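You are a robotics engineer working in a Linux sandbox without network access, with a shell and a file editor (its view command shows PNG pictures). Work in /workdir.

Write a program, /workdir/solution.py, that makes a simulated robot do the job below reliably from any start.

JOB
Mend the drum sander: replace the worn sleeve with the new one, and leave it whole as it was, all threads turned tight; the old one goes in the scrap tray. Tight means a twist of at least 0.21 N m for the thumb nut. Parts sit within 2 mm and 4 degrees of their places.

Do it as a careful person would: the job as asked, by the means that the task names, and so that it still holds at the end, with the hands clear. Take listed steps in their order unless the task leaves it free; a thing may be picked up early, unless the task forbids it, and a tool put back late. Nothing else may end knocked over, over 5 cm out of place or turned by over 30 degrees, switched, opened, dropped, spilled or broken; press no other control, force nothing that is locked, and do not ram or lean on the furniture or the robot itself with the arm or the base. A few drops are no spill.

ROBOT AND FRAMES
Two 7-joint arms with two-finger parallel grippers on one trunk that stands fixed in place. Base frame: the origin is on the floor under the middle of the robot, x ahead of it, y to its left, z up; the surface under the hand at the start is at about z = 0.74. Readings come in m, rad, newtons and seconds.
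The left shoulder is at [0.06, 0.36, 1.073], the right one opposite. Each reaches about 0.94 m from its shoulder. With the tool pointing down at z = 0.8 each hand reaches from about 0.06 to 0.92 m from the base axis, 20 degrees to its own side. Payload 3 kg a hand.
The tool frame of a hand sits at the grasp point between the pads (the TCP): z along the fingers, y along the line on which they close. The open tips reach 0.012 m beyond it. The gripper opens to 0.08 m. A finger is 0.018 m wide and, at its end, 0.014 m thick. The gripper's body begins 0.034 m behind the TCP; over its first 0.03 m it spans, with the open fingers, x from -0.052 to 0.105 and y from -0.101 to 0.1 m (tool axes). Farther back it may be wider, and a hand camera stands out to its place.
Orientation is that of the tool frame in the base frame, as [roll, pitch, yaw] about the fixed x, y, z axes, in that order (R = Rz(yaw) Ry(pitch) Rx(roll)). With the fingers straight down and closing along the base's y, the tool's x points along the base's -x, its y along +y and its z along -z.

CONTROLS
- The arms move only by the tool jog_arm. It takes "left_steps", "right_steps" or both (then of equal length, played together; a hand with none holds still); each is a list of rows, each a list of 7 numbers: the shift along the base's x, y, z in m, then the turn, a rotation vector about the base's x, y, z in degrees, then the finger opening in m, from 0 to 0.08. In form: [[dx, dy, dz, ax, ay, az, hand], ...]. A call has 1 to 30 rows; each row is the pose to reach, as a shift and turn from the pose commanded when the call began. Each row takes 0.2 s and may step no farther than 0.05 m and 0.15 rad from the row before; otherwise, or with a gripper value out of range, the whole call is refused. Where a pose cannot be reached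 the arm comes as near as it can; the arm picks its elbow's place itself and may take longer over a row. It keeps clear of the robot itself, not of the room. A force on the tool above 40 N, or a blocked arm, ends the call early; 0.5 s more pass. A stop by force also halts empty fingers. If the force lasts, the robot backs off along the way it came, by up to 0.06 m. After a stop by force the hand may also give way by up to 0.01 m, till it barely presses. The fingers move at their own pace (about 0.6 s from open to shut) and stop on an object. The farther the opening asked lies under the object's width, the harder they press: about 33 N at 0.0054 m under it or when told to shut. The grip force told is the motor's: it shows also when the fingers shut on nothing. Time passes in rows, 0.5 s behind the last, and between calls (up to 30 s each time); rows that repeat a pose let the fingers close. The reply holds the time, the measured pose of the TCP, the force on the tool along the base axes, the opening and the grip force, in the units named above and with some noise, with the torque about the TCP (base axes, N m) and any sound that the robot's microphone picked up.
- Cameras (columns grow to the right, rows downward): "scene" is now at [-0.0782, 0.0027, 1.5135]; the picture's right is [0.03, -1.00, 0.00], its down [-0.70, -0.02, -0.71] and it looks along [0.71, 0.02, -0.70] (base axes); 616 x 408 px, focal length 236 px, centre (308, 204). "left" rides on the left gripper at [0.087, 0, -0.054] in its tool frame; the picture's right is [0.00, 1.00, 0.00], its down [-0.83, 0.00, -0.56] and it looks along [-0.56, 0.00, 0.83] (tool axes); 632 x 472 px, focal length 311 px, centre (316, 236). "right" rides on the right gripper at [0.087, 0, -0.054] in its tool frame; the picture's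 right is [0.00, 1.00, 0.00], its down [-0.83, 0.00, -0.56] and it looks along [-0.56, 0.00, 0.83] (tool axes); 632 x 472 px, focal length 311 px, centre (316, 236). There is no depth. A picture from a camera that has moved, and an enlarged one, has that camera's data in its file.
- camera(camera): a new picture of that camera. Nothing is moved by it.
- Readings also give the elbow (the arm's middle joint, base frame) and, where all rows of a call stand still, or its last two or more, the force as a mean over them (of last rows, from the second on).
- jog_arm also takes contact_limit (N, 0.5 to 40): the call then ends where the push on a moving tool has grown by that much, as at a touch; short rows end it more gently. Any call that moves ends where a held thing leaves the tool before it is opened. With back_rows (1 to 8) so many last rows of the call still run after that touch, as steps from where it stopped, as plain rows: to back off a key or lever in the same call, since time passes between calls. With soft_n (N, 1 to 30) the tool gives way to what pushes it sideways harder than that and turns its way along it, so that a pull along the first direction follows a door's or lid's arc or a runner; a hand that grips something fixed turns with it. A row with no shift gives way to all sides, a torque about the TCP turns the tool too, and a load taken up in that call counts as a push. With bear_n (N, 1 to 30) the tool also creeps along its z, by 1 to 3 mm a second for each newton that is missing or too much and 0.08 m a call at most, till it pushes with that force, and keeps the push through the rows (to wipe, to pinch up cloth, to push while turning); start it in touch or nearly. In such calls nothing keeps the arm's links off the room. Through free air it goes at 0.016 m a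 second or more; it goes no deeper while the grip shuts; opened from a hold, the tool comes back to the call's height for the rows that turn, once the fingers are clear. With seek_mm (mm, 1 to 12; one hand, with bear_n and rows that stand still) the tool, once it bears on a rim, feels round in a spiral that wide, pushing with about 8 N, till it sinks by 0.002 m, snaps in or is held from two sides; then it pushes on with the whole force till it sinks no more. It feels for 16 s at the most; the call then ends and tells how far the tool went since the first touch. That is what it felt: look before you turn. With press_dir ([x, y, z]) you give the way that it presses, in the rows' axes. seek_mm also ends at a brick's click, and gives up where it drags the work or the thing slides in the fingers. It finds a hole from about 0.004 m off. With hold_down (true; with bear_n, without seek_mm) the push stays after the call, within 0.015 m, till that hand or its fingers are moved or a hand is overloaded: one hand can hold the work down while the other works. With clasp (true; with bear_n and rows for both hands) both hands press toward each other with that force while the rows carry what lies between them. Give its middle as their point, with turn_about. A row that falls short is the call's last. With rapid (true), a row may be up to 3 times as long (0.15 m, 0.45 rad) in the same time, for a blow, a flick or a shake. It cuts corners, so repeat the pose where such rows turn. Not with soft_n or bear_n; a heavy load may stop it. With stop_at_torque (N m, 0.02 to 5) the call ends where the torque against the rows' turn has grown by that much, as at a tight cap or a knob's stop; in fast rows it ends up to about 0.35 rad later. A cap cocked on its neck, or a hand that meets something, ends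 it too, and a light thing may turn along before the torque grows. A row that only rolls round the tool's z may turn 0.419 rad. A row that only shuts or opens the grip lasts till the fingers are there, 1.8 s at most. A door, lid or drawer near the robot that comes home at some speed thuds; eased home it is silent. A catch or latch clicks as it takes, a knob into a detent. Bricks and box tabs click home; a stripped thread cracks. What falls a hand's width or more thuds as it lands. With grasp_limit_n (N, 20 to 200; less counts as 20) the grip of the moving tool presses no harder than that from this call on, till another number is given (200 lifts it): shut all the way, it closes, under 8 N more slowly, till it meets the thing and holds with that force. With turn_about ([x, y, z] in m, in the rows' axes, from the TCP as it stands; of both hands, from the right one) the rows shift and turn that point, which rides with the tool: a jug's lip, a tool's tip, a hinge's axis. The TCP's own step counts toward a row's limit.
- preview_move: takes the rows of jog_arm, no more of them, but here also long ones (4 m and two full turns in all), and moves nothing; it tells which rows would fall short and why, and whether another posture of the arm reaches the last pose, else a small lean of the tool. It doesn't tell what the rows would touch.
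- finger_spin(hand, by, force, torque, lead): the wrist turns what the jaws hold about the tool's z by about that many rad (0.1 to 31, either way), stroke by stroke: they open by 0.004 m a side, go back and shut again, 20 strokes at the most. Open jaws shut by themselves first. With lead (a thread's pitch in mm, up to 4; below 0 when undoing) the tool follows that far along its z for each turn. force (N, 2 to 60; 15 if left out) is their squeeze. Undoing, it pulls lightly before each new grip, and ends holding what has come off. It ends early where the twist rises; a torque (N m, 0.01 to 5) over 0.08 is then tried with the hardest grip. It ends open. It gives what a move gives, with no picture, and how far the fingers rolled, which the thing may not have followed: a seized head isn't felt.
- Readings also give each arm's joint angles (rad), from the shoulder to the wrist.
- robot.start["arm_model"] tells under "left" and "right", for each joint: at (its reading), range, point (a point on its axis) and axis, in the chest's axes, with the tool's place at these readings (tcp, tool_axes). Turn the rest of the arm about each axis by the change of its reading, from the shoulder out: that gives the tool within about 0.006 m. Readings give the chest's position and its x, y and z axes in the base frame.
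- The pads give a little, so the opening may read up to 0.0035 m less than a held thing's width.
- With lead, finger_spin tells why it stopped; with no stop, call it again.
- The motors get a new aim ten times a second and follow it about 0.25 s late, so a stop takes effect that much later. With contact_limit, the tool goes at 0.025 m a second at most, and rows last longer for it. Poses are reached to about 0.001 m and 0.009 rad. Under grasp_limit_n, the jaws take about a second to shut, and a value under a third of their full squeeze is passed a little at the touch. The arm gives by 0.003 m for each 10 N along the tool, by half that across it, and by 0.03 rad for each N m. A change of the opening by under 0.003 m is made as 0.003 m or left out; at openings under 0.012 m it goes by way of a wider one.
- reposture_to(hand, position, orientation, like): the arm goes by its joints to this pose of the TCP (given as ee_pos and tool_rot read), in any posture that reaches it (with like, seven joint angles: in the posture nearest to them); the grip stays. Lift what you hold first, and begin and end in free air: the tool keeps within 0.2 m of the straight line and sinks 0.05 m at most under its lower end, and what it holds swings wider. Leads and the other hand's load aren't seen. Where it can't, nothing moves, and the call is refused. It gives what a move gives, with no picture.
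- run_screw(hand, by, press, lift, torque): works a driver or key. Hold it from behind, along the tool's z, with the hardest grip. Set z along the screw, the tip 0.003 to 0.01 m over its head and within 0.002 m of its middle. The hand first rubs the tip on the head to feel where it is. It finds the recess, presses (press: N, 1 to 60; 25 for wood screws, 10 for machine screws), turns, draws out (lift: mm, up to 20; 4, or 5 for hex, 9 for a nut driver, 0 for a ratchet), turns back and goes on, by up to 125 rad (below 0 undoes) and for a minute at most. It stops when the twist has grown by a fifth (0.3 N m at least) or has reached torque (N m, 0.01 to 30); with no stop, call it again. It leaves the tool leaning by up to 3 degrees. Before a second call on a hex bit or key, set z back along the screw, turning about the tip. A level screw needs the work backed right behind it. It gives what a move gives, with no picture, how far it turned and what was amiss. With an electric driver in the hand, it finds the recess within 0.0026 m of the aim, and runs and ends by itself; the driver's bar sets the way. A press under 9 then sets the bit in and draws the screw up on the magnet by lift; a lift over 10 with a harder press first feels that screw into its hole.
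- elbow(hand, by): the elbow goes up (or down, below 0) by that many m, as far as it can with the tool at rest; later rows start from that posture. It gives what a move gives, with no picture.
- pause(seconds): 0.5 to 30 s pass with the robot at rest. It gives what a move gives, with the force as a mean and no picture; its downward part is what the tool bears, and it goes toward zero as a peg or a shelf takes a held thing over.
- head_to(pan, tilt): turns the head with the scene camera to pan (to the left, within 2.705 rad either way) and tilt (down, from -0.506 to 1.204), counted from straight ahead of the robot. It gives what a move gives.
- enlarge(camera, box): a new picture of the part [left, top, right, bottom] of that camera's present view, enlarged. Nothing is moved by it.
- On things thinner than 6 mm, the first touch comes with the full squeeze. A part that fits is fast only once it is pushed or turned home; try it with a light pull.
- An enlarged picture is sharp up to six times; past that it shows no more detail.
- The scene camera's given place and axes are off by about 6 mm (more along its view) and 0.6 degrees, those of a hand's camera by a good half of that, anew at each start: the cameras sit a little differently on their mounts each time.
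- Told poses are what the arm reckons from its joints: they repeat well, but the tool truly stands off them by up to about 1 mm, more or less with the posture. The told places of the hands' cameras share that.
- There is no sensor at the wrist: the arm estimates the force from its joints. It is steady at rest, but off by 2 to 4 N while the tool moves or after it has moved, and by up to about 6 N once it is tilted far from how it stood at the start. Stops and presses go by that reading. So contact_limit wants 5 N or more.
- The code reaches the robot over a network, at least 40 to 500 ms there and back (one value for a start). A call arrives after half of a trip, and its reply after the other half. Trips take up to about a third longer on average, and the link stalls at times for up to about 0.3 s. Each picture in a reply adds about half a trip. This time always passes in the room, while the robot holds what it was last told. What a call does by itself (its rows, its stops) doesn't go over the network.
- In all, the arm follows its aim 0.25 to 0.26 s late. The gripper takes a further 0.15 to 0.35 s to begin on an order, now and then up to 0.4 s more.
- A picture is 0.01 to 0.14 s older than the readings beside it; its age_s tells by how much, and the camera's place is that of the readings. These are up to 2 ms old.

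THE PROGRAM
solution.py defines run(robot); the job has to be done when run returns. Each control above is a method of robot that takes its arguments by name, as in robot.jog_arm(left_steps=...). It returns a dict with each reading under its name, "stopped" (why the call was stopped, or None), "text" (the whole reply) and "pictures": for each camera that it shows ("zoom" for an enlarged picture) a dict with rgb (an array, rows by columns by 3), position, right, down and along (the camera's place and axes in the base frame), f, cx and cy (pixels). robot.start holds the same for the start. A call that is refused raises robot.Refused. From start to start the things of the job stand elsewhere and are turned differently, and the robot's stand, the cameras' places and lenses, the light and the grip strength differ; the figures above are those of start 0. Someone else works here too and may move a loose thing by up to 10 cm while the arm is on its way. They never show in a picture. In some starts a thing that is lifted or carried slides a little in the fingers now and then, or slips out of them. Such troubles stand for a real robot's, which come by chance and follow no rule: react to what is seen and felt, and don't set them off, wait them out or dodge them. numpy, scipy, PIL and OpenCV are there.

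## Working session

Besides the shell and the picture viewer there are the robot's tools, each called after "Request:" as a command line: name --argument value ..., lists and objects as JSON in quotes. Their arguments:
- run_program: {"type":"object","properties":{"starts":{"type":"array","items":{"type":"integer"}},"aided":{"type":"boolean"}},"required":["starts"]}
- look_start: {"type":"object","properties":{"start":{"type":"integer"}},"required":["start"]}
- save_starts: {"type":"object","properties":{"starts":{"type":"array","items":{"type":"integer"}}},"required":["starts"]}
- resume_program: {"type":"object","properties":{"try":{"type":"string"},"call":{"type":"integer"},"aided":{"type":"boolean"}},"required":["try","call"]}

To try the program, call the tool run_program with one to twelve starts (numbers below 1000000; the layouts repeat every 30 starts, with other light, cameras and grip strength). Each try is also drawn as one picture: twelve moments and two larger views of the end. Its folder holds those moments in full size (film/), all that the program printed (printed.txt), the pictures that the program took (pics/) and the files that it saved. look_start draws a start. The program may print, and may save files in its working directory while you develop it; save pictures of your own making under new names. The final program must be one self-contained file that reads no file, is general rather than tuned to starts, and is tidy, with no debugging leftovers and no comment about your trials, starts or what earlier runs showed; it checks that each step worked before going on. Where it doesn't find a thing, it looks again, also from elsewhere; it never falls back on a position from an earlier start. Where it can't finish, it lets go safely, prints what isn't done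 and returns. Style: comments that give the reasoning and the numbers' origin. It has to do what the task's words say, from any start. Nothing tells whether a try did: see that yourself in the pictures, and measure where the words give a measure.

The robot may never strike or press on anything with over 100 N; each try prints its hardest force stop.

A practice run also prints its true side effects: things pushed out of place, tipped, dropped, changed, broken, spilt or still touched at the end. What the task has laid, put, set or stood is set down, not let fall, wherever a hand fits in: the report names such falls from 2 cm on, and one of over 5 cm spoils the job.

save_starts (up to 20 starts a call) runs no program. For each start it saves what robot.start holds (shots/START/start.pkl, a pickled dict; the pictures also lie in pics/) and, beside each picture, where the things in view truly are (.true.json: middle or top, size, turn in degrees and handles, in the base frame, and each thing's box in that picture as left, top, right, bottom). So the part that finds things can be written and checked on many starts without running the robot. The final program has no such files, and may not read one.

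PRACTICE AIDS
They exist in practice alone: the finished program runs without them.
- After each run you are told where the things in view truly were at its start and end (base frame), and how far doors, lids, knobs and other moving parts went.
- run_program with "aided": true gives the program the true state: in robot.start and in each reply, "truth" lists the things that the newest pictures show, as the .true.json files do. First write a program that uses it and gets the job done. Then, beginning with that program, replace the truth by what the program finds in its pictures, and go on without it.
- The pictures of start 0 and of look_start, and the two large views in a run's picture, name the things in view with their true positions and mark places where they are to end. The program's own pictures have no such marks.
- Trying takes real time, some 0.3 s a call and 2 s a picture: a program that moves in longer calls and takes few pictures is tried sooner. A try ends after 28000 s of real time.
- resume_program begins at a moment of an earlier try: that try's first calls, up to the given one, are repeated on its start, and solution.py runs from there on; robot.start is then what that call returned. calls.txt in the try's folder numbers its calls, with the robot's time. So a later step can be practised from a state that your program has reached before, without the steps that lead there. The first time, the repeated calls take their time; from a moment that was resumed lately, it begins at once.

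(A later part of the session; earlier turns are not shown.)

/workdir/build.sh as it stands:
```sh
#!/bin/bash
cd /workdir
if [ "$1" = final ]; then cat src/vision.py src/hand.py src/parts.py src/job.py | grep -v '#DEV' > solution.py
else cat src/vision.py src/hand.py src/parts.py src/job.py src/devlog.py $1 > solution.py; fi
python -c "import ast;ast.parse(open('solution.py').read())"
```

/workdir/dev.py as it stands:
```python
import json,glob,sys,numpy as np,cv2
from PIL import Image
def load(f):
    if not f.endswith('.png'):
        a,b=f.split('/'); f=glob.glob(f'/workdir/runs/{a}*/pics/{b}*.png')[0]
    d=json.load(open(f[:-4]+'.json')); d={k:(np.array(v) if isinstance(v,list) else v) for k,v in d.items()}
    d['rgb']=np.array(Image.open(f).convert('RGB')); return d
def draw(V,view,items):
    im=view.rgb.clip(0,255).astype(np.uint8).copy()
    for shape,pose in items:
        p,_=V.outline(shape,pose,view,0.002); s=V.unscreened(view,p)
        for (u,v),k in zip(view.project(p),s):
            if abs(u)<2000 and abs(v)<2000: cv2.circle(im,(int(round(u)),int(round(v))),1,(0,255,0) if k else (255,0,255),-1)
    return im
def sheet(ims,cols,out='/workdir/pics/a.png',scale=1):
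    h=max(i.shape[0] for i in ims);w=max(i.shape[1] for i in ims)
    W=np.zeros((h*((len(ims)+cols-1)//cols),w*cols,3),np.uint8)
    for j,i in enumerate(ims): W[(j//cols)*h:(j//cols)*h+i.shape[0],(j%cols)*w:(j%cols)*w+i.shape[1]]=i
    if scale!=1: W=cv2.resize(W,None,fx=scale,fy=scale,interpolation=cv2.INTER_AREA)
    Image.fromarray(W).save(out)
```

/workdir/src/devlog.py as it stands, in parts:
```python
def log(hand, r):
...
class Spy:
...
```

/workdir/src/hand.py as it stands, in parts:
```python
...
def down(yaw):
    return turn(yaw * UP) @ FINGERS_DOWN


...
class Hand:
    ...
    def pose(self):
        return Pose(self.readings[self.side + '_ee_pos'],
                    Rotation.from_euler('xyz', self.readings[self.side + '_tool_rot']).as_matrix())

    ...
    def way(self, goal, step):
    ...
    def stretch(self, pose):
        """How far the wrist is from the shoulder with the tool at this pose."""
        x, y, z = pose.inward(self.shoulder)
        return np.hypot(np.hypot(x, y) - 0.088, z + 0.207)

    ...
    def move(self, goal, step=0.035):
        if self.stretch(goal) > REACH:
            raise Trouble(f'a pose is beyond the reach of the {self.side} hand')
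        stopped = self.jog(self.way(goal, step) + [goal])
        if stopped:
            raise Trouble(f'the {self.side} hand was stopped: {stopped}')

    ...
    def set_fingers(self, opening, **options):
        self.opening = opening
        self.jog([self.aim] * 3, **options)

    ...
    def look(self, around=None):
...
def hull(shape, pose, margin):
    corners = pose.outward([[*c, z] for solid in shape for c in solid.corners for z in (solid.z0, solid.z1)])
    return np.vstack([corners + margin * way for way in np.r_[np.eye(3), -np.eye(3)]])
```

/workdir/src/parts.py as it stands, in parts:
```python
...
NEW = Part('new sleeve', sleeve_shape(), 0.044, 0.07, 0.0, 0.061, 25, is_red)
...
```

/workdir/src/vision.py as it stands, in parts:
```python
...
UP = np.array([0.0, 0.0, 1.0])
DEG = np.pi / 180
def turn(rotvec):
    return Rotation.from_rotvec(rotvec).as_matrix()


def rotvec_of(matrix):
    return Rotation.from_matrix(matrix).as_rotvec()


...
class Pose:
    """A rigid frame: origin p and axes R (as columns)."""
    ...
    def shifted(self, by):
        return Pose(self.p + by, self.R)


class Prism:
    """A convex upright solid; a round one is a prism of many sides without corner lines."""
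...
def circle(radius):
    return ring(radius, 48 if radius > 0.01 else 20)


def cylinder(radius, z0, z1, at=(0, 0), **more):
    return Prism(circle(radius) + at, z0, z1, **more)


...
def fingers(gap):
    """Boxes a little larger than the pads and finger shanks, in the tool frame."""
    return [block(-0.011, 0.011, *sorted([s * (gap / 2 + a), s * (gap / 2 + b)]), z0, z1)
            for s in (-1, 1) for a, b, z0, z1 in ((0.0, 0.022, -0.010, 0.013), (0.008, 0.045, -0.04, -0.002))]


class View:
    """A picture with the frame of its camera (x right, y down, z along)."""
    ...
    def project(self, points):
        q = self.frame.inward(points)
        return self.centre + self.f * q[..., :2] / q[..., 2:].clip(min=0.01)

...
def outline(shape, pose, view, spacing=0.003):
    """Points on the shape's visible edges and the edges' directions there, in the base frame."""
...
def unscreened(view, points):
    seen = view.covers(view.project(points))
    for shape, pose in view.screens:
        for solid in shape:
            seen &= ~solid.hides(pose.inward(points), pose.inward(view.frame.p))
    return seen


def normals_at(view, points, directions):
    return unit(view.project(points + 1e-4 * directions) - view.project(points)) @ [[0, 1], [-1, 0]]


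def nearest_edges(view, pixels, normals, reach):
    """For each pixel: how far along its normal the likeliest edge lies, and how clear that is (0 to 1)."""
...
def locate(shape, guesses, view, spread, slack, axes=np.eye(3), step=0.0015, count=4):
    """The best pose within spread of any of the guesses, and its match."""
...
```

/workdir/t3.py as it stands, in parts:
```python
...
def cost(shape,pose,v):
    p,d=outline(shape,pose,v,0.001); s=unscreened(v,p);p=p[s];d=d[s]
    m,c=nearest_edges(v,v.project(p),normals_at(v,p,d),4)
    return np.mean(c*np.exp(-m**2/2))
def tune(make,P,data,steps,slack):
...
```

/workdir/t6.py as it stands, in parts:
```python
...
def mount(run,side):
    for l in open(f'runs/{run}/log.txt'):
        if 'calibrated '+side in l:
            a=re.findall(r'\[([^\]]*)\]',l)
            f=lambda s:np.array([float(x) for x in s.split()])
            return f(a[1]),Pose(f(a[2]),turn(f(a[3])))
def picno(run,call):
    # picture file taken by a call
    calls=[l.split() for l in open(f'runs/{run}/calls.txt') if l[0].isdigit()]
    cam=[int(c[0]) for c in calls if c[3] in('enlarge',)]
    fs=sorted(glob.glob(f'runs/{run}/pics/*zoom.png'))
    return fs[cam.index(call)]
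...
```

View /workdir/pics/a.png

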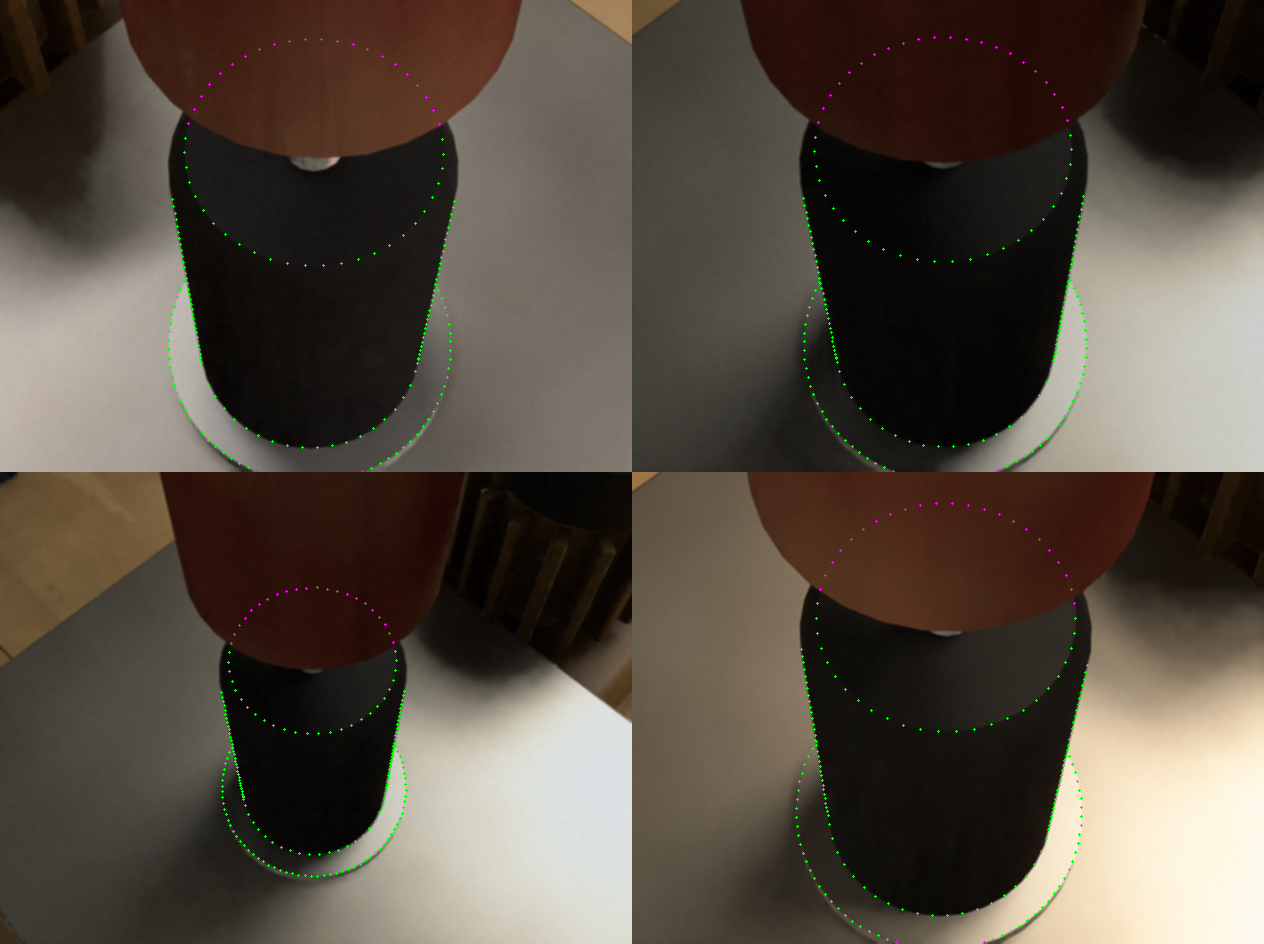

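```bash
cd /workdir && grep -H "sleeve \[" runs/012_start*/log.txt | grep "on_spindle\|in_hand" | cut -c1-220; cat > t7.py <<'E'
from t6 import *
def calls(run,pat):
    out=[];side=None
    for l in open(f'runs/{run}/log.txt'):
        m=re.match(r'\[(\d+)\] \d+ ([lr]) ',l)
        if m: side={'l':'left','r':'right'}[m[2]]
        if pat in l: out.append((run,side,int(re.match(r'\[(\d+)\]',l)[1])))
    return out
RUNS=['012_start0','012_start7','012_start8','012_start21']
if __name__=='__main__':
  for pat in ('on_spindle worn','on_spindle new'):
    data=[]
    for run in RUNS[:3] if 'new' in pat else RUNS:
        for run,side,call in calls(run,pat):
            p,m=mount(run,side); v=View(load(picno(run,call)),m)
            v.screens=[([cylinder(0.005,0.06,0.091)],Pose(p))]
            data.append((v,Pose(p)))
    def sl(r=0.022,b=0.0196,h=0.07): return [cylinder(r,0,h,bore=b)]
    P,d=tune(sl,dict(r=0.022,b=0.0196,h=0.07),data,dict(r=5e-5,b=5e-5,h=1e-4),[2e-4,2e-4,1e-4,1e-6,1e-6,1e-6])
    for (v,p),(v,q) in zip(data,d): print(q.p-p.p)
    sheet([draw(V,v,[(sl(**P),p)])[::-1,::-1] for v,p in d][:2],2,out=f'pics/{pat[-3:]}.png')
E
python t7.py; python -c "
from dev import *
sheet([np.array(Image.open('pics/orn.png')),np.array(Image.open('pics/new.png'))],1)"
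```

```text
runs/012_start0/log.txt:[113] on_spindle worn sleeve [-0.0008 -0.0001  0.0004] 0.97809285
runs/012_start0/log.txt:[120] in_hand worn sleeve [-0.0011 -0.0006  0.0017] [0.0867 0.2934] 0.6849622 truth [0.649, -0.005, 0.936] tilt 0 err [ 0.7 -0.1 -0.1]
runs/012_start0/log.txt:[125] in_hand worn sleeve [-0.0023 -0.0006  0.0018] [0.4352 0.4755] 0.8640266 truth [0.622, 0.265, 0.818] tilt 1 err [ 1.9  0.3 -0.5]
runs/012_start0/log.txt:[142] in_hand new sleeve [0.007  0.001  0.0039] [-0.4124  0.0038] 0.23848101 truth [0.641, -0.014, 0.921] tilt 24 err [ 2.6  5.2 12.1]
runs/012_start0/log.txt:[143] in_hand new sleeve [ 0.0208 -0.0013 -0.0043] [-30.2931   0.0696] 0.487883 truth [0.641, -0.014, 0.921] tilt 24 err [ 7.4  6.7 15. ]
runs/012_start21/log.txt:[102] on_spindle worn sleeve [-0.0005  0.0003  0.0004] 0.961173
runs/012_start21/log.txt:[109] in_hand worn sleeve [-0.0025  0.0005  0.002 ] [ 0.9801 -0.5446] 0.85102427 truth [0.7, 0.096, 0.936] tilt 1 err [ 1.2  0.  -1.5]
runs/012_start21/log.txt:[114] in_hand worn sleeve [-0.0021  0.0007  0.0015] [ 0.9521 -0.6087] 0.8541948 truth [0.673, 0.365, 0.817] tilt 1 err [ 0.6  1.1 -0.7]
runs/012_start21/log.txt:[143] in_hand new sleeve [-0.0001  0.0001  0.0001] [ 0.0352 -0.0025] 0.7185706 truth [0.7, 0.095, 0.938] tilt 0 err [ 0.3  1.7 -1. ]
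runs/012_start21/log.txt:[153] in_hand new sleeve [-0.0009 -0.0002  0.0002] [-0.784   0.1129] 0.8668971 truth [0.697, 0.097, 0.941] tilt 2 err [ 1.7 -0.1 -1.8]
runs/012_start21/log.txt:[166] in_hand new sleeve [-0.0013 -0.0002 -0.0007] [-0.158  -0.0803] 0.81272745 truth [0.69, 0.103, 0.939] tilt 1 err [ 1.4 -0.7 -1.8]
runs/012_start21/log.txt:[178] in_hand new sleeve [-0.0017 -0.     -0.0004] [0.1646 0.0518] 0.86020947 truth [0.688, 0.104, 0.939] tilt 1 err [ 2.4 -0.9 -1.9]
runs/012_start7/log.txt:[107] on_spindle worn sleeve [-0.0003  0.0004  0.0006] 0.9636846
runs/012_start7/log.txt:[117] in_hand worn sleeve [-0.0019 -0.0004  0.0017] [0.4463 0.4694] 0.8140024 truth [0.7, -0.105, 0.935] tilt 0 err [ 0.9  0.  -0.2]
runs/012_start7/log.txt:[122] in_hand worn sleeve [-0.0027 -0.0007  0.0018] [0.6577 0.5629] 0.84819716 truth [0.672, 0.165, 0.817] tilt 1 err [ 1.1  0.2 -0.8]
runs/012_start7/log.txt:[142] in_hand new sleeve [-0.001   0.0002  0.0009] [ 0.35   -0.0821] 0.8293133 truth [0.699, -0.105, 0.937] tilt 0 err [ 1.1  0.8 -1.2]
runs/012_start7/log.txt:[155] on_spindle new sleeve [0.0007 0.0006 0.0004] 0.96057856
runs/012_start8/log.txt:[107] on_spindle worn sleeve [-0.0003  0.      0.0005] 0.9606407
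runs/012_start8/log.txt:[117] in_hand worn sleeve [-0.0024  0.0009  0.0023] [ 0.2946 -0.5527] 0.8652667 truth [0.7, -0.055, 0.935] tilt 1 err [ 1.3 -1.2 -0. ]
runs/012_start8/log.txt:[122] in_hand worn sleeve [-0.0017  0.001   0.0023] [ 0.1883 -0.5895] 0.86131245 truth [0.673, 0.216, 0.818] tilt 1 err [ 1.3 -0.5 -0.7]
runs/012_start8/log.txt:[148] in_hand new sleeve [-0.0016  0.0002  0.0016] [ 0.3705 -0.3276] 0.8794543 truth [0.699, -0.055, 0.936] tilt 0 err [ 1.6 -0.  -0.3]
runs/012_start8/log.txt:[159] on_spindle new sleeve [0.0006 0.0009 0.0005] 0.96816224
0.927 {'r': 22.02, 'b': 19.75, 'h': 70.15}
[-0.0006 -0.0002 -0.    ]
[-0.0002 -0.      0.0001]
[ 0.     -0.0005  0.0001]
[-0.0003  0.0002 -0.0001]
0.924 {'r': 22.1, 'b': 19.82, 'h': 69.9}
[-0.0004 -0.0001  0.    ]
[-0.0006  0.0001  0.    ]
```

View /workdir/pics/a.png

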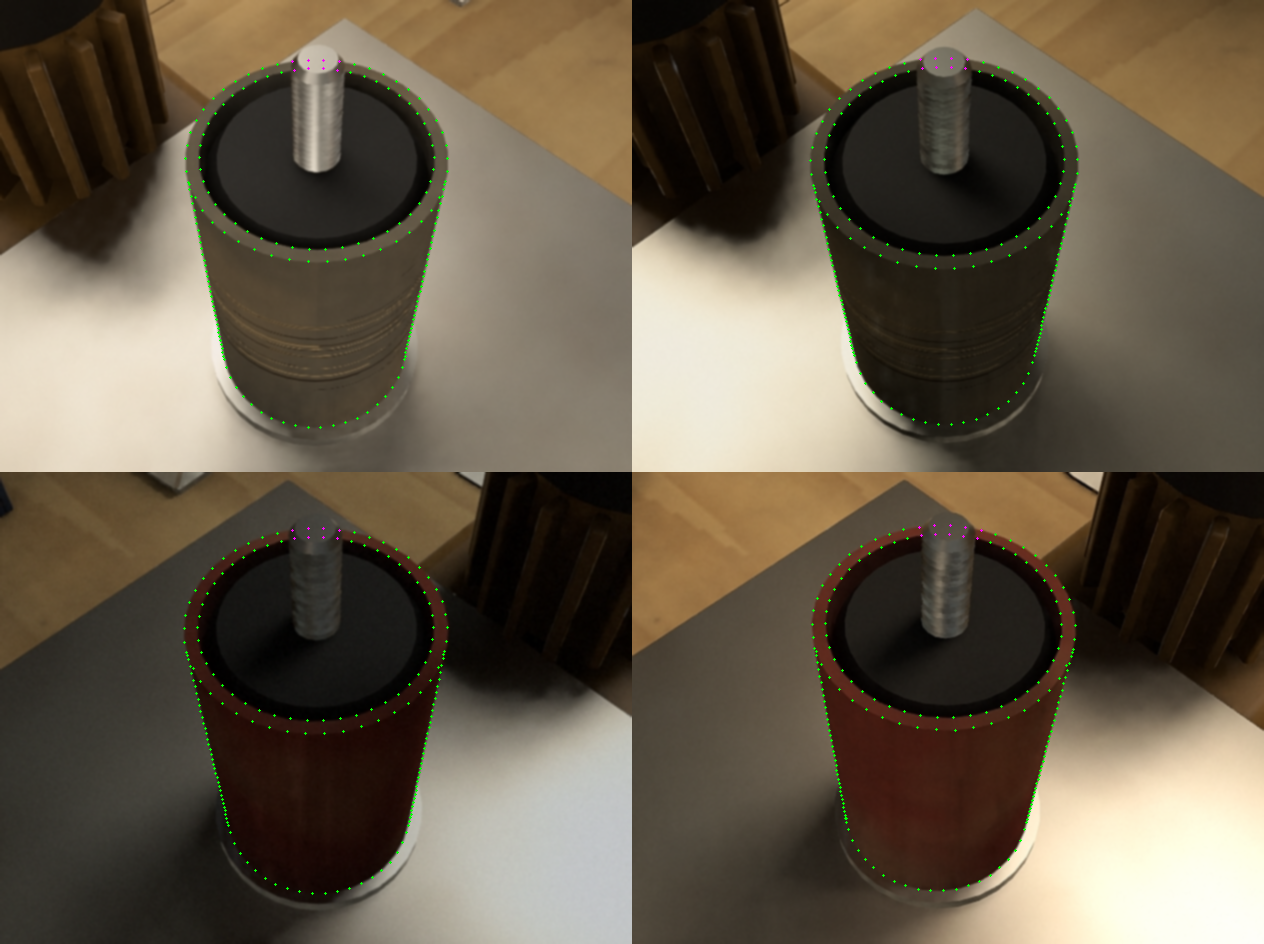

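```bash
cd /workdir && cat > t8.py <<'E'
from t7 import *
FD=np.diag([-1.,1,-1])
def handpose(run,call):
    last=None
    for l in open(f'runs/{run}/log.txt'):
        m=re.match(r'\[(\d+)\] \d+ ([lr]) \S+ \[([^\]]*)\] lean \[([^\]]*)\] yaw (\S+) .* gap (\S+)',l)
        if m and int(m[1])<=call: last=m
    m=last
    p=np.array([float(x) for x in m[3].split(',')]); lean=np.array([float(x) for x in m[4].split()]+[0])*DEG
    return Pose(p,turn(lean)@turn(float(m[5])*DEG*UP)@FD),float(m[6])
if __name__=='__main__':
    data=[]
    for run in RUNS:
        for run,side,call in calls(run,'in_hand worn')[:1]+(calls(run,'in_hand new')[:1] if run!='012_start0' else []):
            p,m=mount(run,side); v=View(load(picno(run,call)),m)
            h,gap=handpose(run,call)
            v.screens=[(fingers(gap),h)]
            data.append((v,h*Pose(R=FD)*Pose(-0.061*UP)))
    def sl(rx=0.022,ry=0.0215,h=0.07):
        c=circle(0.022)/0.022
        return [Prism(c*[rx,ry],0,h),Prism(c*[rx-0.00225,ry-0.00225],h-1e-5,h,drawn='top')]
    P,d=tune(sl,dict(rx=0.022,ry=0.0215),data,dict(rx=5e-5,ry=5e-5),[1e-3,1e-3,3e-4,1e-2,1e-2,1e-6])
    for (v,p),(v,q) in zip(data,d): print((q.p-p.p)@p.R, cost(sl(**P),q,v))
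    sheet([draw(V,v,[(sl(**P),p)])[::-1,::-1] for v,p in d][1:5],2)
E
python t8.py
```

```text
0.632 {'rx': 21.6, 'ry': 21.3}
[-0.0007 -0.0009  0.0001] 0.535309161276479
[-0.0004 -0.0006  0.0004] 0.5144327323145815
[-0.0019  0.0001  0.0004] 0.8557692929070101
[-0.0009  0.001  -0.0001] 0.5509396118053351
[-0.0013  0.0003  0.0007] 0.5666818133682741
[-0.0006  0.0007  0.0001] 0.5442359784010705
[ 0.     -0.0006  0.0001] 0.8569638551601857
```

View /workdir/pics/a.png

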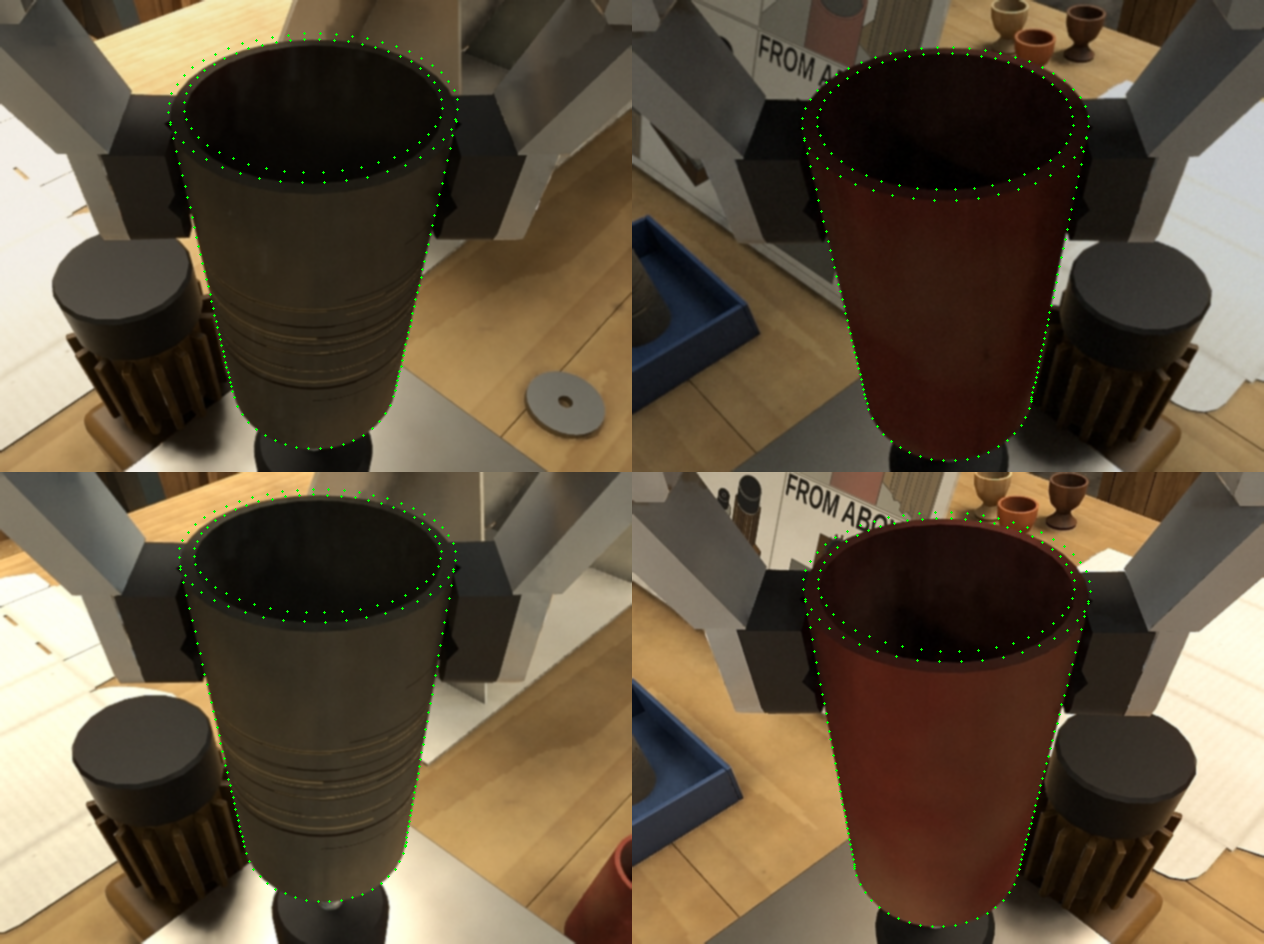

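```bash
cd /workdir && cat > t9.py <<'E'
from t8 import *
def sl(rx=0.022,ry=0.0215,h=0.07):
    c=circle(0.022)/0.022
    return [Prism(c*[rx,ry],0,h),Prism(c*[rx-0.00225,ry-0.00225],h-1e-5,h,drawn='top')]
data=[]
for run in RUNS:
    for run,side,call in calls(run,'in_hand worn')[:1]+(calls(run,'in_hand new')[:1] if run!='012_start0' else []):
        p,m=mount(run,side); v=View(load(picno(run,call)),m)
        h,gap=handpose(run,call)
        v.screens=[(fingers(gap),h)]
        data.append((v,h*Pose(R=FD)*Pose(-0.061*UP),gap))
for rx,ry in ((22.05,21.6),(22.05,21.3),(22.3,21.5),(22.5,21.5),(22.3,21.3),(22.3,21.7)):
    print(rx,ry)
    for v,p,gap in data:
        q,m=locate(sl(rx/1e3,ry/1e3),[p],v,[.004,.001,.004],[5e-3,1e-3,5e-3,1e-2,1e-1,1e-6],p.R,step=0.0005)
        print('   ',gap,1000*(q.p-p.p)@p.R, round(float(m),2), round(cost(sl(rx/1e3,ry/1e3),q,v),3))
E
python t9.py
```

```text
22.05 21.6
    0.0434 [ 0.8051 -0.9082 -1.5353] 0.93 0.902
    0.0434 [ 0.9388 -0.6266 -1.271 ] 0.93 0.886
    0.0434 [-0.9573  0.1006 -0.198 ] 0.92 0.862
    0.0435 [ 0.5604  0.9612 -1.6862] 0.96 0.914
    0.0433 [ 0.0525  0.235  -0.9929] 0.96 0.912
    0.0434 [ 0.7934  0.6031 -1.4647] 0.92 0.89
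    0.0419 [ 1.1204 -0.6236 -0.4659] 0.88 0.838
22.05 21.3
    0.0434 [-0.4225 -0.8694 -1.0361] 0.86 0.788
    0.0434 [-0.1235 -0.5909 -0.8233] 0.88 0.791
    0.0434 [-2.0345  0.0871  0.271 ] 0.86 0.765
    0.0435 [-0.5593  0.8336 -1.2504] 0.9 0.783
    0.0433 [-1.3367  0.2716 -0.4505] 0.89 0.814
    0.0434 [-0.4004  0.6019 -1.002 ] 0.84 0.763
    0.0419 [-0.1298 -0.6052  0.0007] 0.96 0.92
22.3 21.5
    0.0434 [ 0.5184 -0.8883 -1.4945] 0.92 0.817
    0.0434 [ 0.684  -0.6097 -1.2399] 0.94 0.835
    0.0434 [-1.223   0.094  -0.1546] 0.91 0.802
    0.0435 [ 0.3047  0.8855 -1.6527] 0.94 0.823
    0.0433 [-0.5632  0.2437 -0.8748] 0.89 0.826
    0.0434 [ 0.4622  0.5832 -1.4203] 0.91 0.786
    0.0419 [ 0.4699 -0.6161 -0.3426] 0.96 0.905
22.5 21.5
    0.0434 [ 0.1242 -0.8497 -1.469 ] 0.85 0.779
    0.0434 [ 0.4269 -0.5456 -1.2533] 0.86 0.766
    0.0434 [-1.3329  0.0801 -0.2058] 0.86 0.75
    0.0435 [ 0.3888  0.8499 -1.7576] 0.92 0.769
    0.0433 [-0.6789  0.2394 -0.9252] 0.88 0.804
    0.0434 [ 0.2135  0.5654 -1.4331] 0.83 0.74
    0.0419 [ 0.5247 -0.6141 -0.4291] 0.96 0.912
22.3 21.3
    0.0434 [-0.6981 -0.8364 -1.0574] 0.85 0.765
    0.0434 [-0.6009 -0.4607 -0.7945] 0.82 0.74
    0.0434 [-2.2643  0.0632  0.231 ] 0.84 0.728
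    0.0435 [-0.9546  0.8977 -1.2257] 0.89 0.791
    0.0433 [-1.4551  0.2639 -0.5203] 0.88 0.797
    0.0434 [-0.7446  0.5295 -1.0077] 0.84 0.727
    0.0419 [-0.0234 -0.6041 -0.1094] 0.96 0.887
22.3 21.7
    0.0434 [ 1.1403 -0.9084 -1.781 ] 0.93 0.896
    0.0434 [ 1.2212 -0.6148 -1.4965] 0.93 0.886
    0.0434 [-0.642   0.0955 -0.4349] 0.93 0.859
    0.0435 [ 0.8992  0.9842 -1.908 ] 0.95 0.912
    0.0433 [ 0.3769  0.2196 -1.2417] 0.96 0.908
    0.0434 [ 1.1138  0.5981 -1.6936] 0.93 0.881
    0.0419 [ 1.428  -0.6292 -0.6863] 0.88 0.84
```

```bash
cd /workdir && cat > e1.py <<'E'

def run(robot):
    robot = Spy(robot)
    readings = dict(robot.start); readings.update(robot.pause(seconds=0.5))
    h = Hand(robot, 'left', readings)
    def rd(t): print(t, h.gap, readings['left_grip_force'])
    for o in (0.045, 0.044, 0.0435, 0.043, 0.0425, 0.042, 0.041):
        h.set_fingers(0.052); h.set_fingers(o, grasp_limit_n=20); rd(o)
    h.set_fingers(0.052); rd('open')
    h.set_fingers(0.0); rd('shut')
    h.set_fingers(0.0433); rd('eased 43.3')
    h.set_fingers(0.0); rd('shut')
    h.set_fingers(0.0438); rd('eased 43.8')
    h.set_fingers(0.052, grasp_limit_n=200)
    for o in (0.044, 0.0435, 0.043, 0.042):
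        h.set_fingers(0.052); h.set_fingers(o); rd(('nolimit', o))
E
./build.sh e1.py
```

```text
(no output)
```

Request:
resume_program --try "runs/012_start21" --call 139

```text
start 21: the program ran to its end; ended at 534 s after 30 calls; force stops 0; side effects: drum sleeve broken; picture: runs/013_start21/film.png
truly, at the start (base frame, m): new sleeve middle [0.648, -0.146, 0.775], turned -92.0 degrees; clamp washer middle [0.7, 0.095, 0.868], turned -90.0 degrees; thumb nut middle [0.7, 0.095, 0.881], turned -90.0 degrees; worn sleeve middle [0.7, 0.095, 0.831], turned -90.0 degrees; scrap tray top [0.67, 0.365, 0.744], turned -90.0 degrees; scrap tray middle [0.67, 0.365, 0.755], turned -90.0 degrees
truly, at the end (base frame, m): new sleeve middle [0.648, -0.146, 0.775], turned -101.0 degrees; clamp washer middle [0.545, -0.004, 0.742], turned -34.0 degrees; thumb nut middle [0.545, 0.095, 0.75], turned -43.0 degrees; drum sander middle [0.727, 0.095, 0.813], turned -90.0 degrees; mailer leaflet middle [0.883, -0.295, 0.873], turned 90.0 degrees; white mailer left lid wing middle [0.976, 0.023, 0.741], turned to 0.0 degrees (shut 90.0, open 0.0); white mailer lid middle [0.978, 0.125, 0.741], turned to -0.0 degrees (shut 90.0, open 0.0); white mailer left back ear middle [1.064, 0.011, 0.741], turned to 0.0 degrees (shut 90.0, open 0.0)
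truly, parts that move: white mailer tuck flap turns from 90 (shut) to 0 (open) degrees: -0 at the start, -0 to -0 on the way, -0 at the end; white mailer lid turns from 90 (shut) to 0 (open) degrees: -0 at the start, -0 to -0 on the way, -0 at the end; white mailer left lid wing turns from 90 (shut) to 0 (open) degrees: 0 at the start, 0 to 0 on the way, 0 at the end; white mailer right lid wing turns from 90 (shut) to 0 (open) degrees: 0 at the start, 0 to 0 on the way, 0 at the end; white mailer back wall turns from 90 (shut) to 0 (open) degrees: -0 at the start, -0 to -0 on the way, -0 at the end; white mailer left back ear turns from 90 (shut) to 0 (open) degrees: 0 at the start, 0 to 0 on the way, 0 at the end; white mailer right back ear turns from 90 (shut) to 0 (open) degrees: 0 at the start, 0 to 0 on the way, 0 at the end
0.045 0.0438 0.1
0.044 0.0438 0.0
0.0435 0.0434 0.9
0.043 0.0434 0.5
0.0425 0.043 2.7
0.042 0.0416 0.1
0.041 0.0394 29.7
open 0.0523 0.0
shut 0.0397 17.8
eased 43.3 0.0435 0.0
shut 0.0397 17.8
eased 43.8 0.0435 0.1
('nolimit', 0.044) 0.0435 0.0
('nolimit', 0.0435) 0.0435 0.1
('nolimit', 0.043) 0.0426 0.1
('nolimit', 0.042) 0.0416 0.1
```

```bash
cd /workdir && ls runs/012_start21 runs/013_start21; grep -h "set_fingers<grip" runs/0*/log.txt | sed 's/lean.*Mz//' | cut -c1-160; cut -c1-170 runs/013_start21/log.txt | sed 's/lean.*yaw//' | head -16
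```

```text
runs/012_start21:
bare_clamp.png
bare_thumb.png
calls.txt
film
film.png
log.txt
pics
printed.txt
solution.py

runs/013_start21:
calls.txt
film
film.png
log.txt
pics
printed.txt
solution.py
[87] 369 r set_fingers<grip<take_off [0.6492, -0.0062, 0.8783]  0.1 gap 0.0451 33.0 
[97] 385 r set_fingers<grip<take_off [0.649, -0.0065, 0.878]  0.06 gap 0.0451 32.7 
[117] 424 l set_fingers<grip<take_off [0.649, -0.0048, 0.8572]  0.12 gap 0.0444 23.2 
[139] 464 r set_fingers<grip<fetch [0.5958, -0.2606, 0.8023]  0.1 gap 0.0427 22.9 
[87] 383 l set_fingers<grip<take_off [0.7002, 0.0964, 0.8782]  0.25 gap 0.045 36.1 
[106] 420 l set_fingers<grip<take_off [0.6996, 0.0963, 0.857]  0.24 gap 0.0445 22.9 
[127] 462 l set_fingers<grip<fetch [0.6488, -0.145, 0.8015]  0.2 gap 0.043 20.0 
[140] 484 l set_fingers<grip<fetch [0.6485, -0.1446, 0.8008]  0.0 gap 0.0421 20.5 
[91] 345 r set_fingers<grip<take_off [0.6995, -0.1047, 0.8786]  0.37 gap 0.0451 32.4 
[114] 386 l set_fingers<grip<take_off [0.6991, -0.1041, 0.8571]  0.23 gap 0.0445 25.3 
[139] 426 r set_fingers<grip<fetch [0.5736, -0.3679, 0.8019]  0.09 gap 0.0434 24.9 
[168] 469 r set_fingers<grip<fetch [0.6559, -0.2797, 0.7525]  0.17 gap 0.0451 31.8 
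[195] 506 r set_fingers<grip<fetch [0.539, -0.1199, 0.7563]  0.13 gap 0.0314 31.7 
[91] 334 r set_fingers<grip<take_off [0.7009, -0.0554, 0.8785]  0.07 gap 0.0449 34.4 
[114] 373 l set_fingers<grip<take_off [0.6997, -0.0557, 0.8577]  0.09 gap 0.0443 21.5 
[145] 420 r set_fingers<grip<fetch [0.6618, -0.2842, 0.8024]  0.08 gap 0.0433 21.1 
[172] 456 r set_fingers<grip<fetch [0.541, 0.0449, 0.7522]  0.2 gap 0.0449 35.3 
[198] 488 r set_fingers<grip<fetch [0.5449, -0.0542, 0.7568]  0.1 gap 0.0313 34.9 
[3] 485 l set_fingers<run<<module> [0.6484, -0.1446, 0.8004]  0 F [0.0, -1.0, 1.1] Mz 0.01 gap 0.0518 0.0 
[4] 487 l set_fingers<run<<module> [0.6484, -0.1446, 0.8004]  0 F [-0.1, -1.2, 1.1] Mz 0.01 gap 0.0438 0.1 
[5] 489 l set_fingers<run<<module> [0.6484, -0.1445, 0.8004]  0 F [-0.1, -1.0, 1.2] Mz 0.01 gap 0.0518 0.1 
[6] 491 l set_fingers<run<<module> [0.6484, -0.1446, 0.8004]  0 F [0.0, -1.1, 1.2] Mz 0.0 gap 0.0438 0.0 
[7] 493 l set_fingers<run<<module> [0.6484, -0.1445, 0.8004]  0 F [0.0, -1.1, 1.2] Mz 0.01 gap 0.0518 0.0 
[8] 495 l set_fingers<run<<module> [0.6484, -0.1446, 0.8003]  0 F [0.0, -1.1, 1.1] Mz 0.0 gap 0.0434 0.9 
[9] 496 l set_fingers<run<<module> [0.6484, -0.1446, 0.8004]  0 F [0.1, -1.2, 1.1] Mz 0.01 gap 0.0523 0.1 
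[10] 498 l set_fingers<run<<module> [0.6484, -0.1446, 0.8004]  0 F [0.1, -1.3, 1.1] Mz 0.01 gap 0.0434 0.5 
[11] 500 l set_fingers<run<<module> [0.6484, -0.1445, 0.8004]  0 F [0.0, -1.3, 1.0] Mz 0.01 gap 0.0525 0.1 
[12] 502 l set_fingers<run<<module> [0.6484, -0.1446, 0.8004]  0 F [0.0, -1.3, 1.1] Mz 0.01 gap 0.043 2.7 
[13] 504 l set_fingers<run<<module> [0.6484, -0.1445, 0.8004]  0 F [-0.1, -1.2, 1.1] Mz 0.01 gap 0.0522 0.0 
[14] 506 l set_fingers<run<<module> [0.6483, -0.1445, 0.8001]  0 F [0.4, -1.1, 0.9] Mz 0.02 gap 0.0416 0.1 ['stopped in row 3 (left hand): the held th
[15] 508 l set_fingers<run<<module> [0.6483, -0.1445, 0.8001]  0 F [0.4, -1.1, 0.9] Mz 0.02 gap 0.0515 0.0 
[16] 510 l set_fingers<run<<module> [0.6484, -0.1447, 0.8008]  0 F [0.0, -0.3, 1.3] Mz 0.03 gap 0.0394 29.7 ['heard: crack', 'stopped in row 2 (left h
[17] 511 l set_fingers<run<<module> [0.6484, -0.1446, 0.8008]  0 F [-0.1, -0.2, 0.2] Mz 0.05 gap 0.0523 0.0 
[18] 514 l set_fingers<run<<module> [0.6484, -0.1447, 0.8009]  0 F [-0.2, 0.1, 0.1] Mz 0.04 gap 0.0397 17.8 
```

```bash
cd /workdir && cat > e1.py <<'E'

def run(robot):
    robot = Spy(robot)
    readings = dict(robot.start); readings.update(robot.pause(seconds=0.5))
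    h = Hand(robot, 'right', readings)
    def rd(t): print(t, h.gap, readings['right_grip_force'], 'CRACK' if 'crack' in readings['text'] else '', (readings['stopped'] or '')[:60])
    for a in range(6):
        h.set_fingers(0.052); h.move(Pose(h.aim.p, turn(4*DEG*UP)@h.aim.R)); h.set_fingers(0.0, grasp_limit_n=20); rd(('yaw', a*4))
    robot.camera(camera='right')
    for o in (0.044, 0.0445, 0.045):
        h.set_fingers(o); rd(('eased', o))
        h.set_fingers(0.0); rd('shut')
    for f in (25, 30, 35, 40, 45, 50, 60, 70):
        h.set_fingers(0.052); h.set_fingers(0.0, grasp_limit_n=f); rd(('limit', f))
        h.set_fingers(0.052); h.set_fingers(0.0, grasp_limit_n=20); rd(('  then 20', f))
E
./build.sh e1.py
```

```text
(no output)
```

Request:
resume_program --try "runs/012_start7" --call 138

```text
start 7: the program ran to its end; ended at 521 s after 59 calls; force stops 0; side effects: drum sleeve is still touched; picture: runs/014_start7/film.png
truly, at the start (base frame, m): new sleeve middle [0.574, -0.368, 0.775], turned 0.0 degrees; clamp washer middle [0.7, -0.105, 0.868], turned -90.0 degrees; thumb nut middle [0.7, -0.105, 0.881], turned -90.0 degrees; worn sleeve middle [0.7, -0.105, 0.831], turned -90.0 degrees; scrap tray top [0.67, 0.165, 0.744], turned -90.0 degrees; scrap tray middle [0.67, 0.165, 0.755], turned -90.0 degrees; drum sander middle [0.727, -0.105, 0.813], turned -90.0 degrees
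truly, at the end (base frame, m): new sleeve middle [0.574, -0.369, 0.775], turned -2.0 degrees; clamp washer middle [0.656, -0.279, 0.742], turned -45.0 degrees; thumb nut middle [0.54, -0.12, 0.75], turned -134.0 degrees; worn sleeve middle [0.67, 0.165, 0.779], turned -45.0 degrees; scrap tray top [0.67, 0.165, 0.744], turned -90.0 degrees; drum sander middle [0.727, -0.105, 0.813], turned -90.0 degrees; mailer leaflet middle [0.883, -0.495, 0.873], turned 90.0 degrees; white mailer tuck flap middle [0.897, -0.075, 0.741], turned to -0.0 degrees (shut 90.0, open 0.0); white mailer left lid wing middle [0.976, -0.177, 0.741], turned to 0.0 degrees (shut 90.0, open 0.0)
truly, parts that move: white mailer tuck flap turns from 90 (shut) to 0 (open) degrees: -0 at the start, -0 to -0 on the way, -0 at the end; white mailer lid turns from 90 (shut) to 0 (open) degrees: -0 at the start, -0 to -0 on the way, -0 at the end; white mailer left lid wing turns from 90 (shut) to 0 (open) degrees: 0 at the start, 0 to 0 on the way, 0 at the end; white mailer right lid wing turns from 90 (shut) to 0 (open) degrees: 0 at the start, 0 to 0 on the way, 0 at the end; white mailer back wall turns from 90 (shut) to 0 (open) degrees: -0 at the start, -0 to -0 on the way, -0 at the end; white mailer left back ear turns from 90 (shut) to 0 (open) degrees: 0 at the start, 0 to 0 on the way, 0 at the end; white mailer right back ear turns from 90 (shut) to 0 (open) degrees: 0 at the start, 0 to 0 on the way, 0 at the end
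('yaw', 0) 0.0434 18.7  
('yaw', 4) 0.0431 18.0  
('yaw', 8) 0.0428 18.8  
('yaw', 12) 0.0431 18.5  
('yaw', 16) 0.0434 18.4  
('yaw', 20) 0.0434 18.5  
('eased', 0.044) 0.0445 0.9  
shut 0.0437 16.9  
('eased', 0.0445) 0.0445 0.0  
shut 0.0434 18.6  
('eased', 0.045) 0.0451 0.3  
shut 0.0434 18.8  
('limit', 25) 0.0434 25.5  
('  then 20', 25) 0.0437 17.5  
('limit', 30) 0.0417 29.8  
('  then 20', 30) 0.042 18.7  
('limit', 35) 0.0412 31.1  
('  then 20', 35) 0.0414 18.7  
('limit', 40) 0.0409 31.5  
('  then 20', 40) 0.0412 19.1  
('limit', 45) 0.0409 32.0  
('  then 20', 45) 0.0412 18.8  
('limit', 50) 0.0409 32.0  
('  then 20', 50) 0.0412 18.8  
('limit', 60) 0.0409 31.7  
('  then 20', 60) 0.0412 18.7  
('limit', 70) 0.0409 31.6  
('  then 20', 70) 0.0412 19.2
```

```bash
cd /workdir && cat > e1.py <<'E'

def run(robot):
    robot = Spy(robot)
    readings = dict(robot.start); readings.update(robot.pause(seconds=0.5))
    h = Hand(robot, 'left', readings)
    h.mount = Pose([0.0022, 0.0001, 0.008], turn(np.array([-0.0012, -0.0039, 0.0036])))
    def sl(ry):
        c = circle(0.022) / 0.022
        return [Prism(c * [0.02205, ry], 0, 0.07), Prism(c * [0.0198, ry - 0.00225], 0.07 - 1e-5, 0.07, drawn='top')]
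    def rd(t, look=True):
        s = ''
        if look:
            g = Pose([*h.pose.p[:2], 0.74]); v = h.look(hull(NEW.shape, g, 0.006)); res = []
            for ry in np.arange(20.5, 22.5, 0.2):
                q, m = locate(sl(ry / 1e3), [g], v, [.002, .001, .004], [5e-3, 1e-3, 5e-3, 1e-2, 1e-2, 1e-6], step=0.001, count=1)
                p, d = outline(sl(ry / 1e3), q, v, 0.001); k = unscreened(v, p); p = p[k]; d = d[k]
                mi, c = nearest_edges(v, v.project(p), normals_at(v, p, d), 4)
                res.append((round(float(np.mean(c * np.exp(-mi ** 2 / 2))), 2), round(2 * float(ry), 1), np.round(1000 * (q.p - g.p), 1).tolist()))
            s = max(res)
        print(t, h.gap, readings['left_grip_force'], 'CRACK' if 'crack' in readings['text'] else '', (readings['stopped'] or '')[30:60], s)
    rd('fresh')
    for a in range(4):
        h.set_fingers(0.052); h.move(Pose(h.aim.p, turn(4*DEG*UP)@h.aim.R)); h.set_fingers(0.0, grasp_limit_n=20); rd(('yaw', a*4), False)
    h.set_fingers(0.052); h.move(Pose(h.aim.p, down(0))); rd('open')
    h.set_fingers(0.0); rd('shut 20')
    g = h.gap
    for d in (0.3, 0.6, 0.9, 1.2):
        h.set_fingers(0.0)
        h.move(h.aim.shifted(0.003 * UP))
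        h.set_fingers(g + d / 1000); robot.pause(seconds=2); rd(('eased', d))
        h.set_fingers(0.052)
        h.move(h.aim.shifted(-0.003 * UP))
    h.set_fingers(0.0, grasp_limit_n=28); rd('shut 28')
    h.set_fingers(0.052); rd('open')
    robot.pause(seconds=20); rd('later')
    h.set_fingers(0.0, grasp_limit_n=20); rd('shut 20')
E
./build.sh e1.py
```

```text
(no output)
```

Request:
resume_program --try "runs/012_start21" --call 126

```text
start 21: the program ran to its end; ended at 569 s after 56 calls; force stops 0; side effects: drum sleeve is still touched; picture: runs/015_start21/film.png
truly, at the start (base frame, m): new sleeve middle [0.648, -0.146, 0.775], turned -92.0 degrees; clamp washer middle [0.7, 0.095, 0.868], turned -90.0 degrees; thumb nut middle [0.7, 0.095, 0.881], turned -90.0 degrees; worn sleeve middle [0.7, 0.095, 0.831], turned -90.0 degrees; scrap tray top [0.67, 0.365, 0.744], turned -90.0 degrees; scrap tray middle [0.67, 0.365, 0.755], turned -90.0 degrees
truly, at the end (base frame, m): new sleeve middle [0.648, -0.147, 0.775], turned -92.0 degrees; clamp washer middle [0.545, -0.004, 0.742], turned -34.0 degrees; thumb nut middle [0.545, 0.095, 0.75], turned -43.0 degrees; drum sander middle [0.727, 0.095, 0.813], turned -90.0 degrees; mailer leaflet middle [0.883, -0.295, 0.873], turned 90.0 degrees; white mailer left lid wing middle [0.976, 0.023, 0.741], turned to 0.0 degrees (shut 90.0, open 0.0); white mailer lid middle [0.978, 0.125, 0.741], turned to -0.0 degrees (shut 90.0, open 0.0); white mailer left back ear middle [1.064, 0.011, 0.741], turned to 0.0 degrees (shut 90.0, open 0.0)
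truly, parts that move: white mailer tuck flap turns from 90 (shut) to 0 (open) degrees: -0 at the start, -0 to -0 on the way, -0 at the end; white mailer lid turns from 90 (shut) to 0 (open) degrees: -0 at the start, -0 to -0 on the way, -0 at the end; white mailer left lid wing turns from 90 (shut) to 0 (open) degrees: 0 at the start, 0 to 0 on the way, 0 at the end; white mailer right lid wing turns from 90 (shut) to 0 (open) degrees: 0 at the start, 0 to 0 on the way, 0 at the end; white mailer back wall turns from 90 (shut) to 0 (open) degrees: -0 at the start, -0 to -0 on the way, -0 at the end; white mailer left back ear turns from 90 (shut) to 0 (open) degrees: 0 at the start, 0 to 0 on the way, 0 at the end; white mailer right back ear turns from 90 (shut) to 0 (open) degrees: 0 at the start, 0 to 0 on the way, 0 at the end
fresh 0.0643 0.1   (0.93, 44.2, [0.1, 0.3, -0.6])
('yaw', 0) 0.0434 17.9   
('yaw', 4) 0.0429 17.9   
('yaw', 8) 0.0429 17.7   
('yaw', 12) 0.0434 17.6   
open 0.0523 0.0   (0.94, 44.2, [0.5, 0.2, -0.5])
shut 20 0.0434 18.0   (0.91, 43.4, [0.6, -0.5, -0.4])
('eased', 0.3) 0.0442 2.7   (0.92, 43.8, [-0.4, -0.2, -0.4])
('eased', 0.6) 0.0445 0.0   (0.92, 44.2, [-0.1, 0.2, -0.5])
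('eased', 0.9) 0.0443 0.8   (0.91, 44.2, [-0.0, -0.2, -0.5])
('eased', 1.2) 0.0445 0.5   (0.91, 44.2, [-0.0, 0.1, -0.5])
shut 28 0.043 23.6   (0.9, 42.6, [-0.3, -0.3, -0.3])
open 0.052 0.0   (0.92, 43.8, [-0.1, -0.3, -0.6])
later 0.052 0.0   (0.92, 43.8, [-0.1, -0.3, -0.6])
shut 20 0.043 17.8   (0.91, 43.0, [-0.1, -0.4, -0.5])
```

```bash
cd /workdir && cat > e1.py <<'E'

def run(robot):
    robot = Spy(robot)
    readings = dict(robot.start); readings.update(robot.pause(seconds=0.5))
    h = Hand(robot, 'right', readings)
    h.move(Pose([0.52, -0.1, 0.97], down(0)))
    shown = 0
    for d in (0, 90, 180, 270):
        out = []
        for yaw in (d - 180, d):
            toward = np.array([np.cos(d * DEG), np.sin(d * DEG), 0])
            R = turn(45 * DEG * np.cross(UP, toward)) @ down(yaw * DEG)
            poses = h.way(Pose([0.52, -0.1, 0.97], R), 0.03)[::-3][::-1] + [Pose([0.52, -0.1, 0.76], R)]
            rows = [[*map(float, p.p - h.aim.p), *map(float, rotvec_of(p.R @ h.aim.R.T) / DEG), h.opening] for p in poses]
            r = robot.preview_move(right_steps=rows)
            if shown < 1: print({k: str(v)[:300] for k, v in r.items()}); shown += 1
            print('wrist toward', d, 'yaw', yaw, round(h.stretch(poses[-1]), 3), len(rows), r['text'][:260].replace('\n', '|'))
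E
./build.sh e1.py
```

```text
(no output)
```

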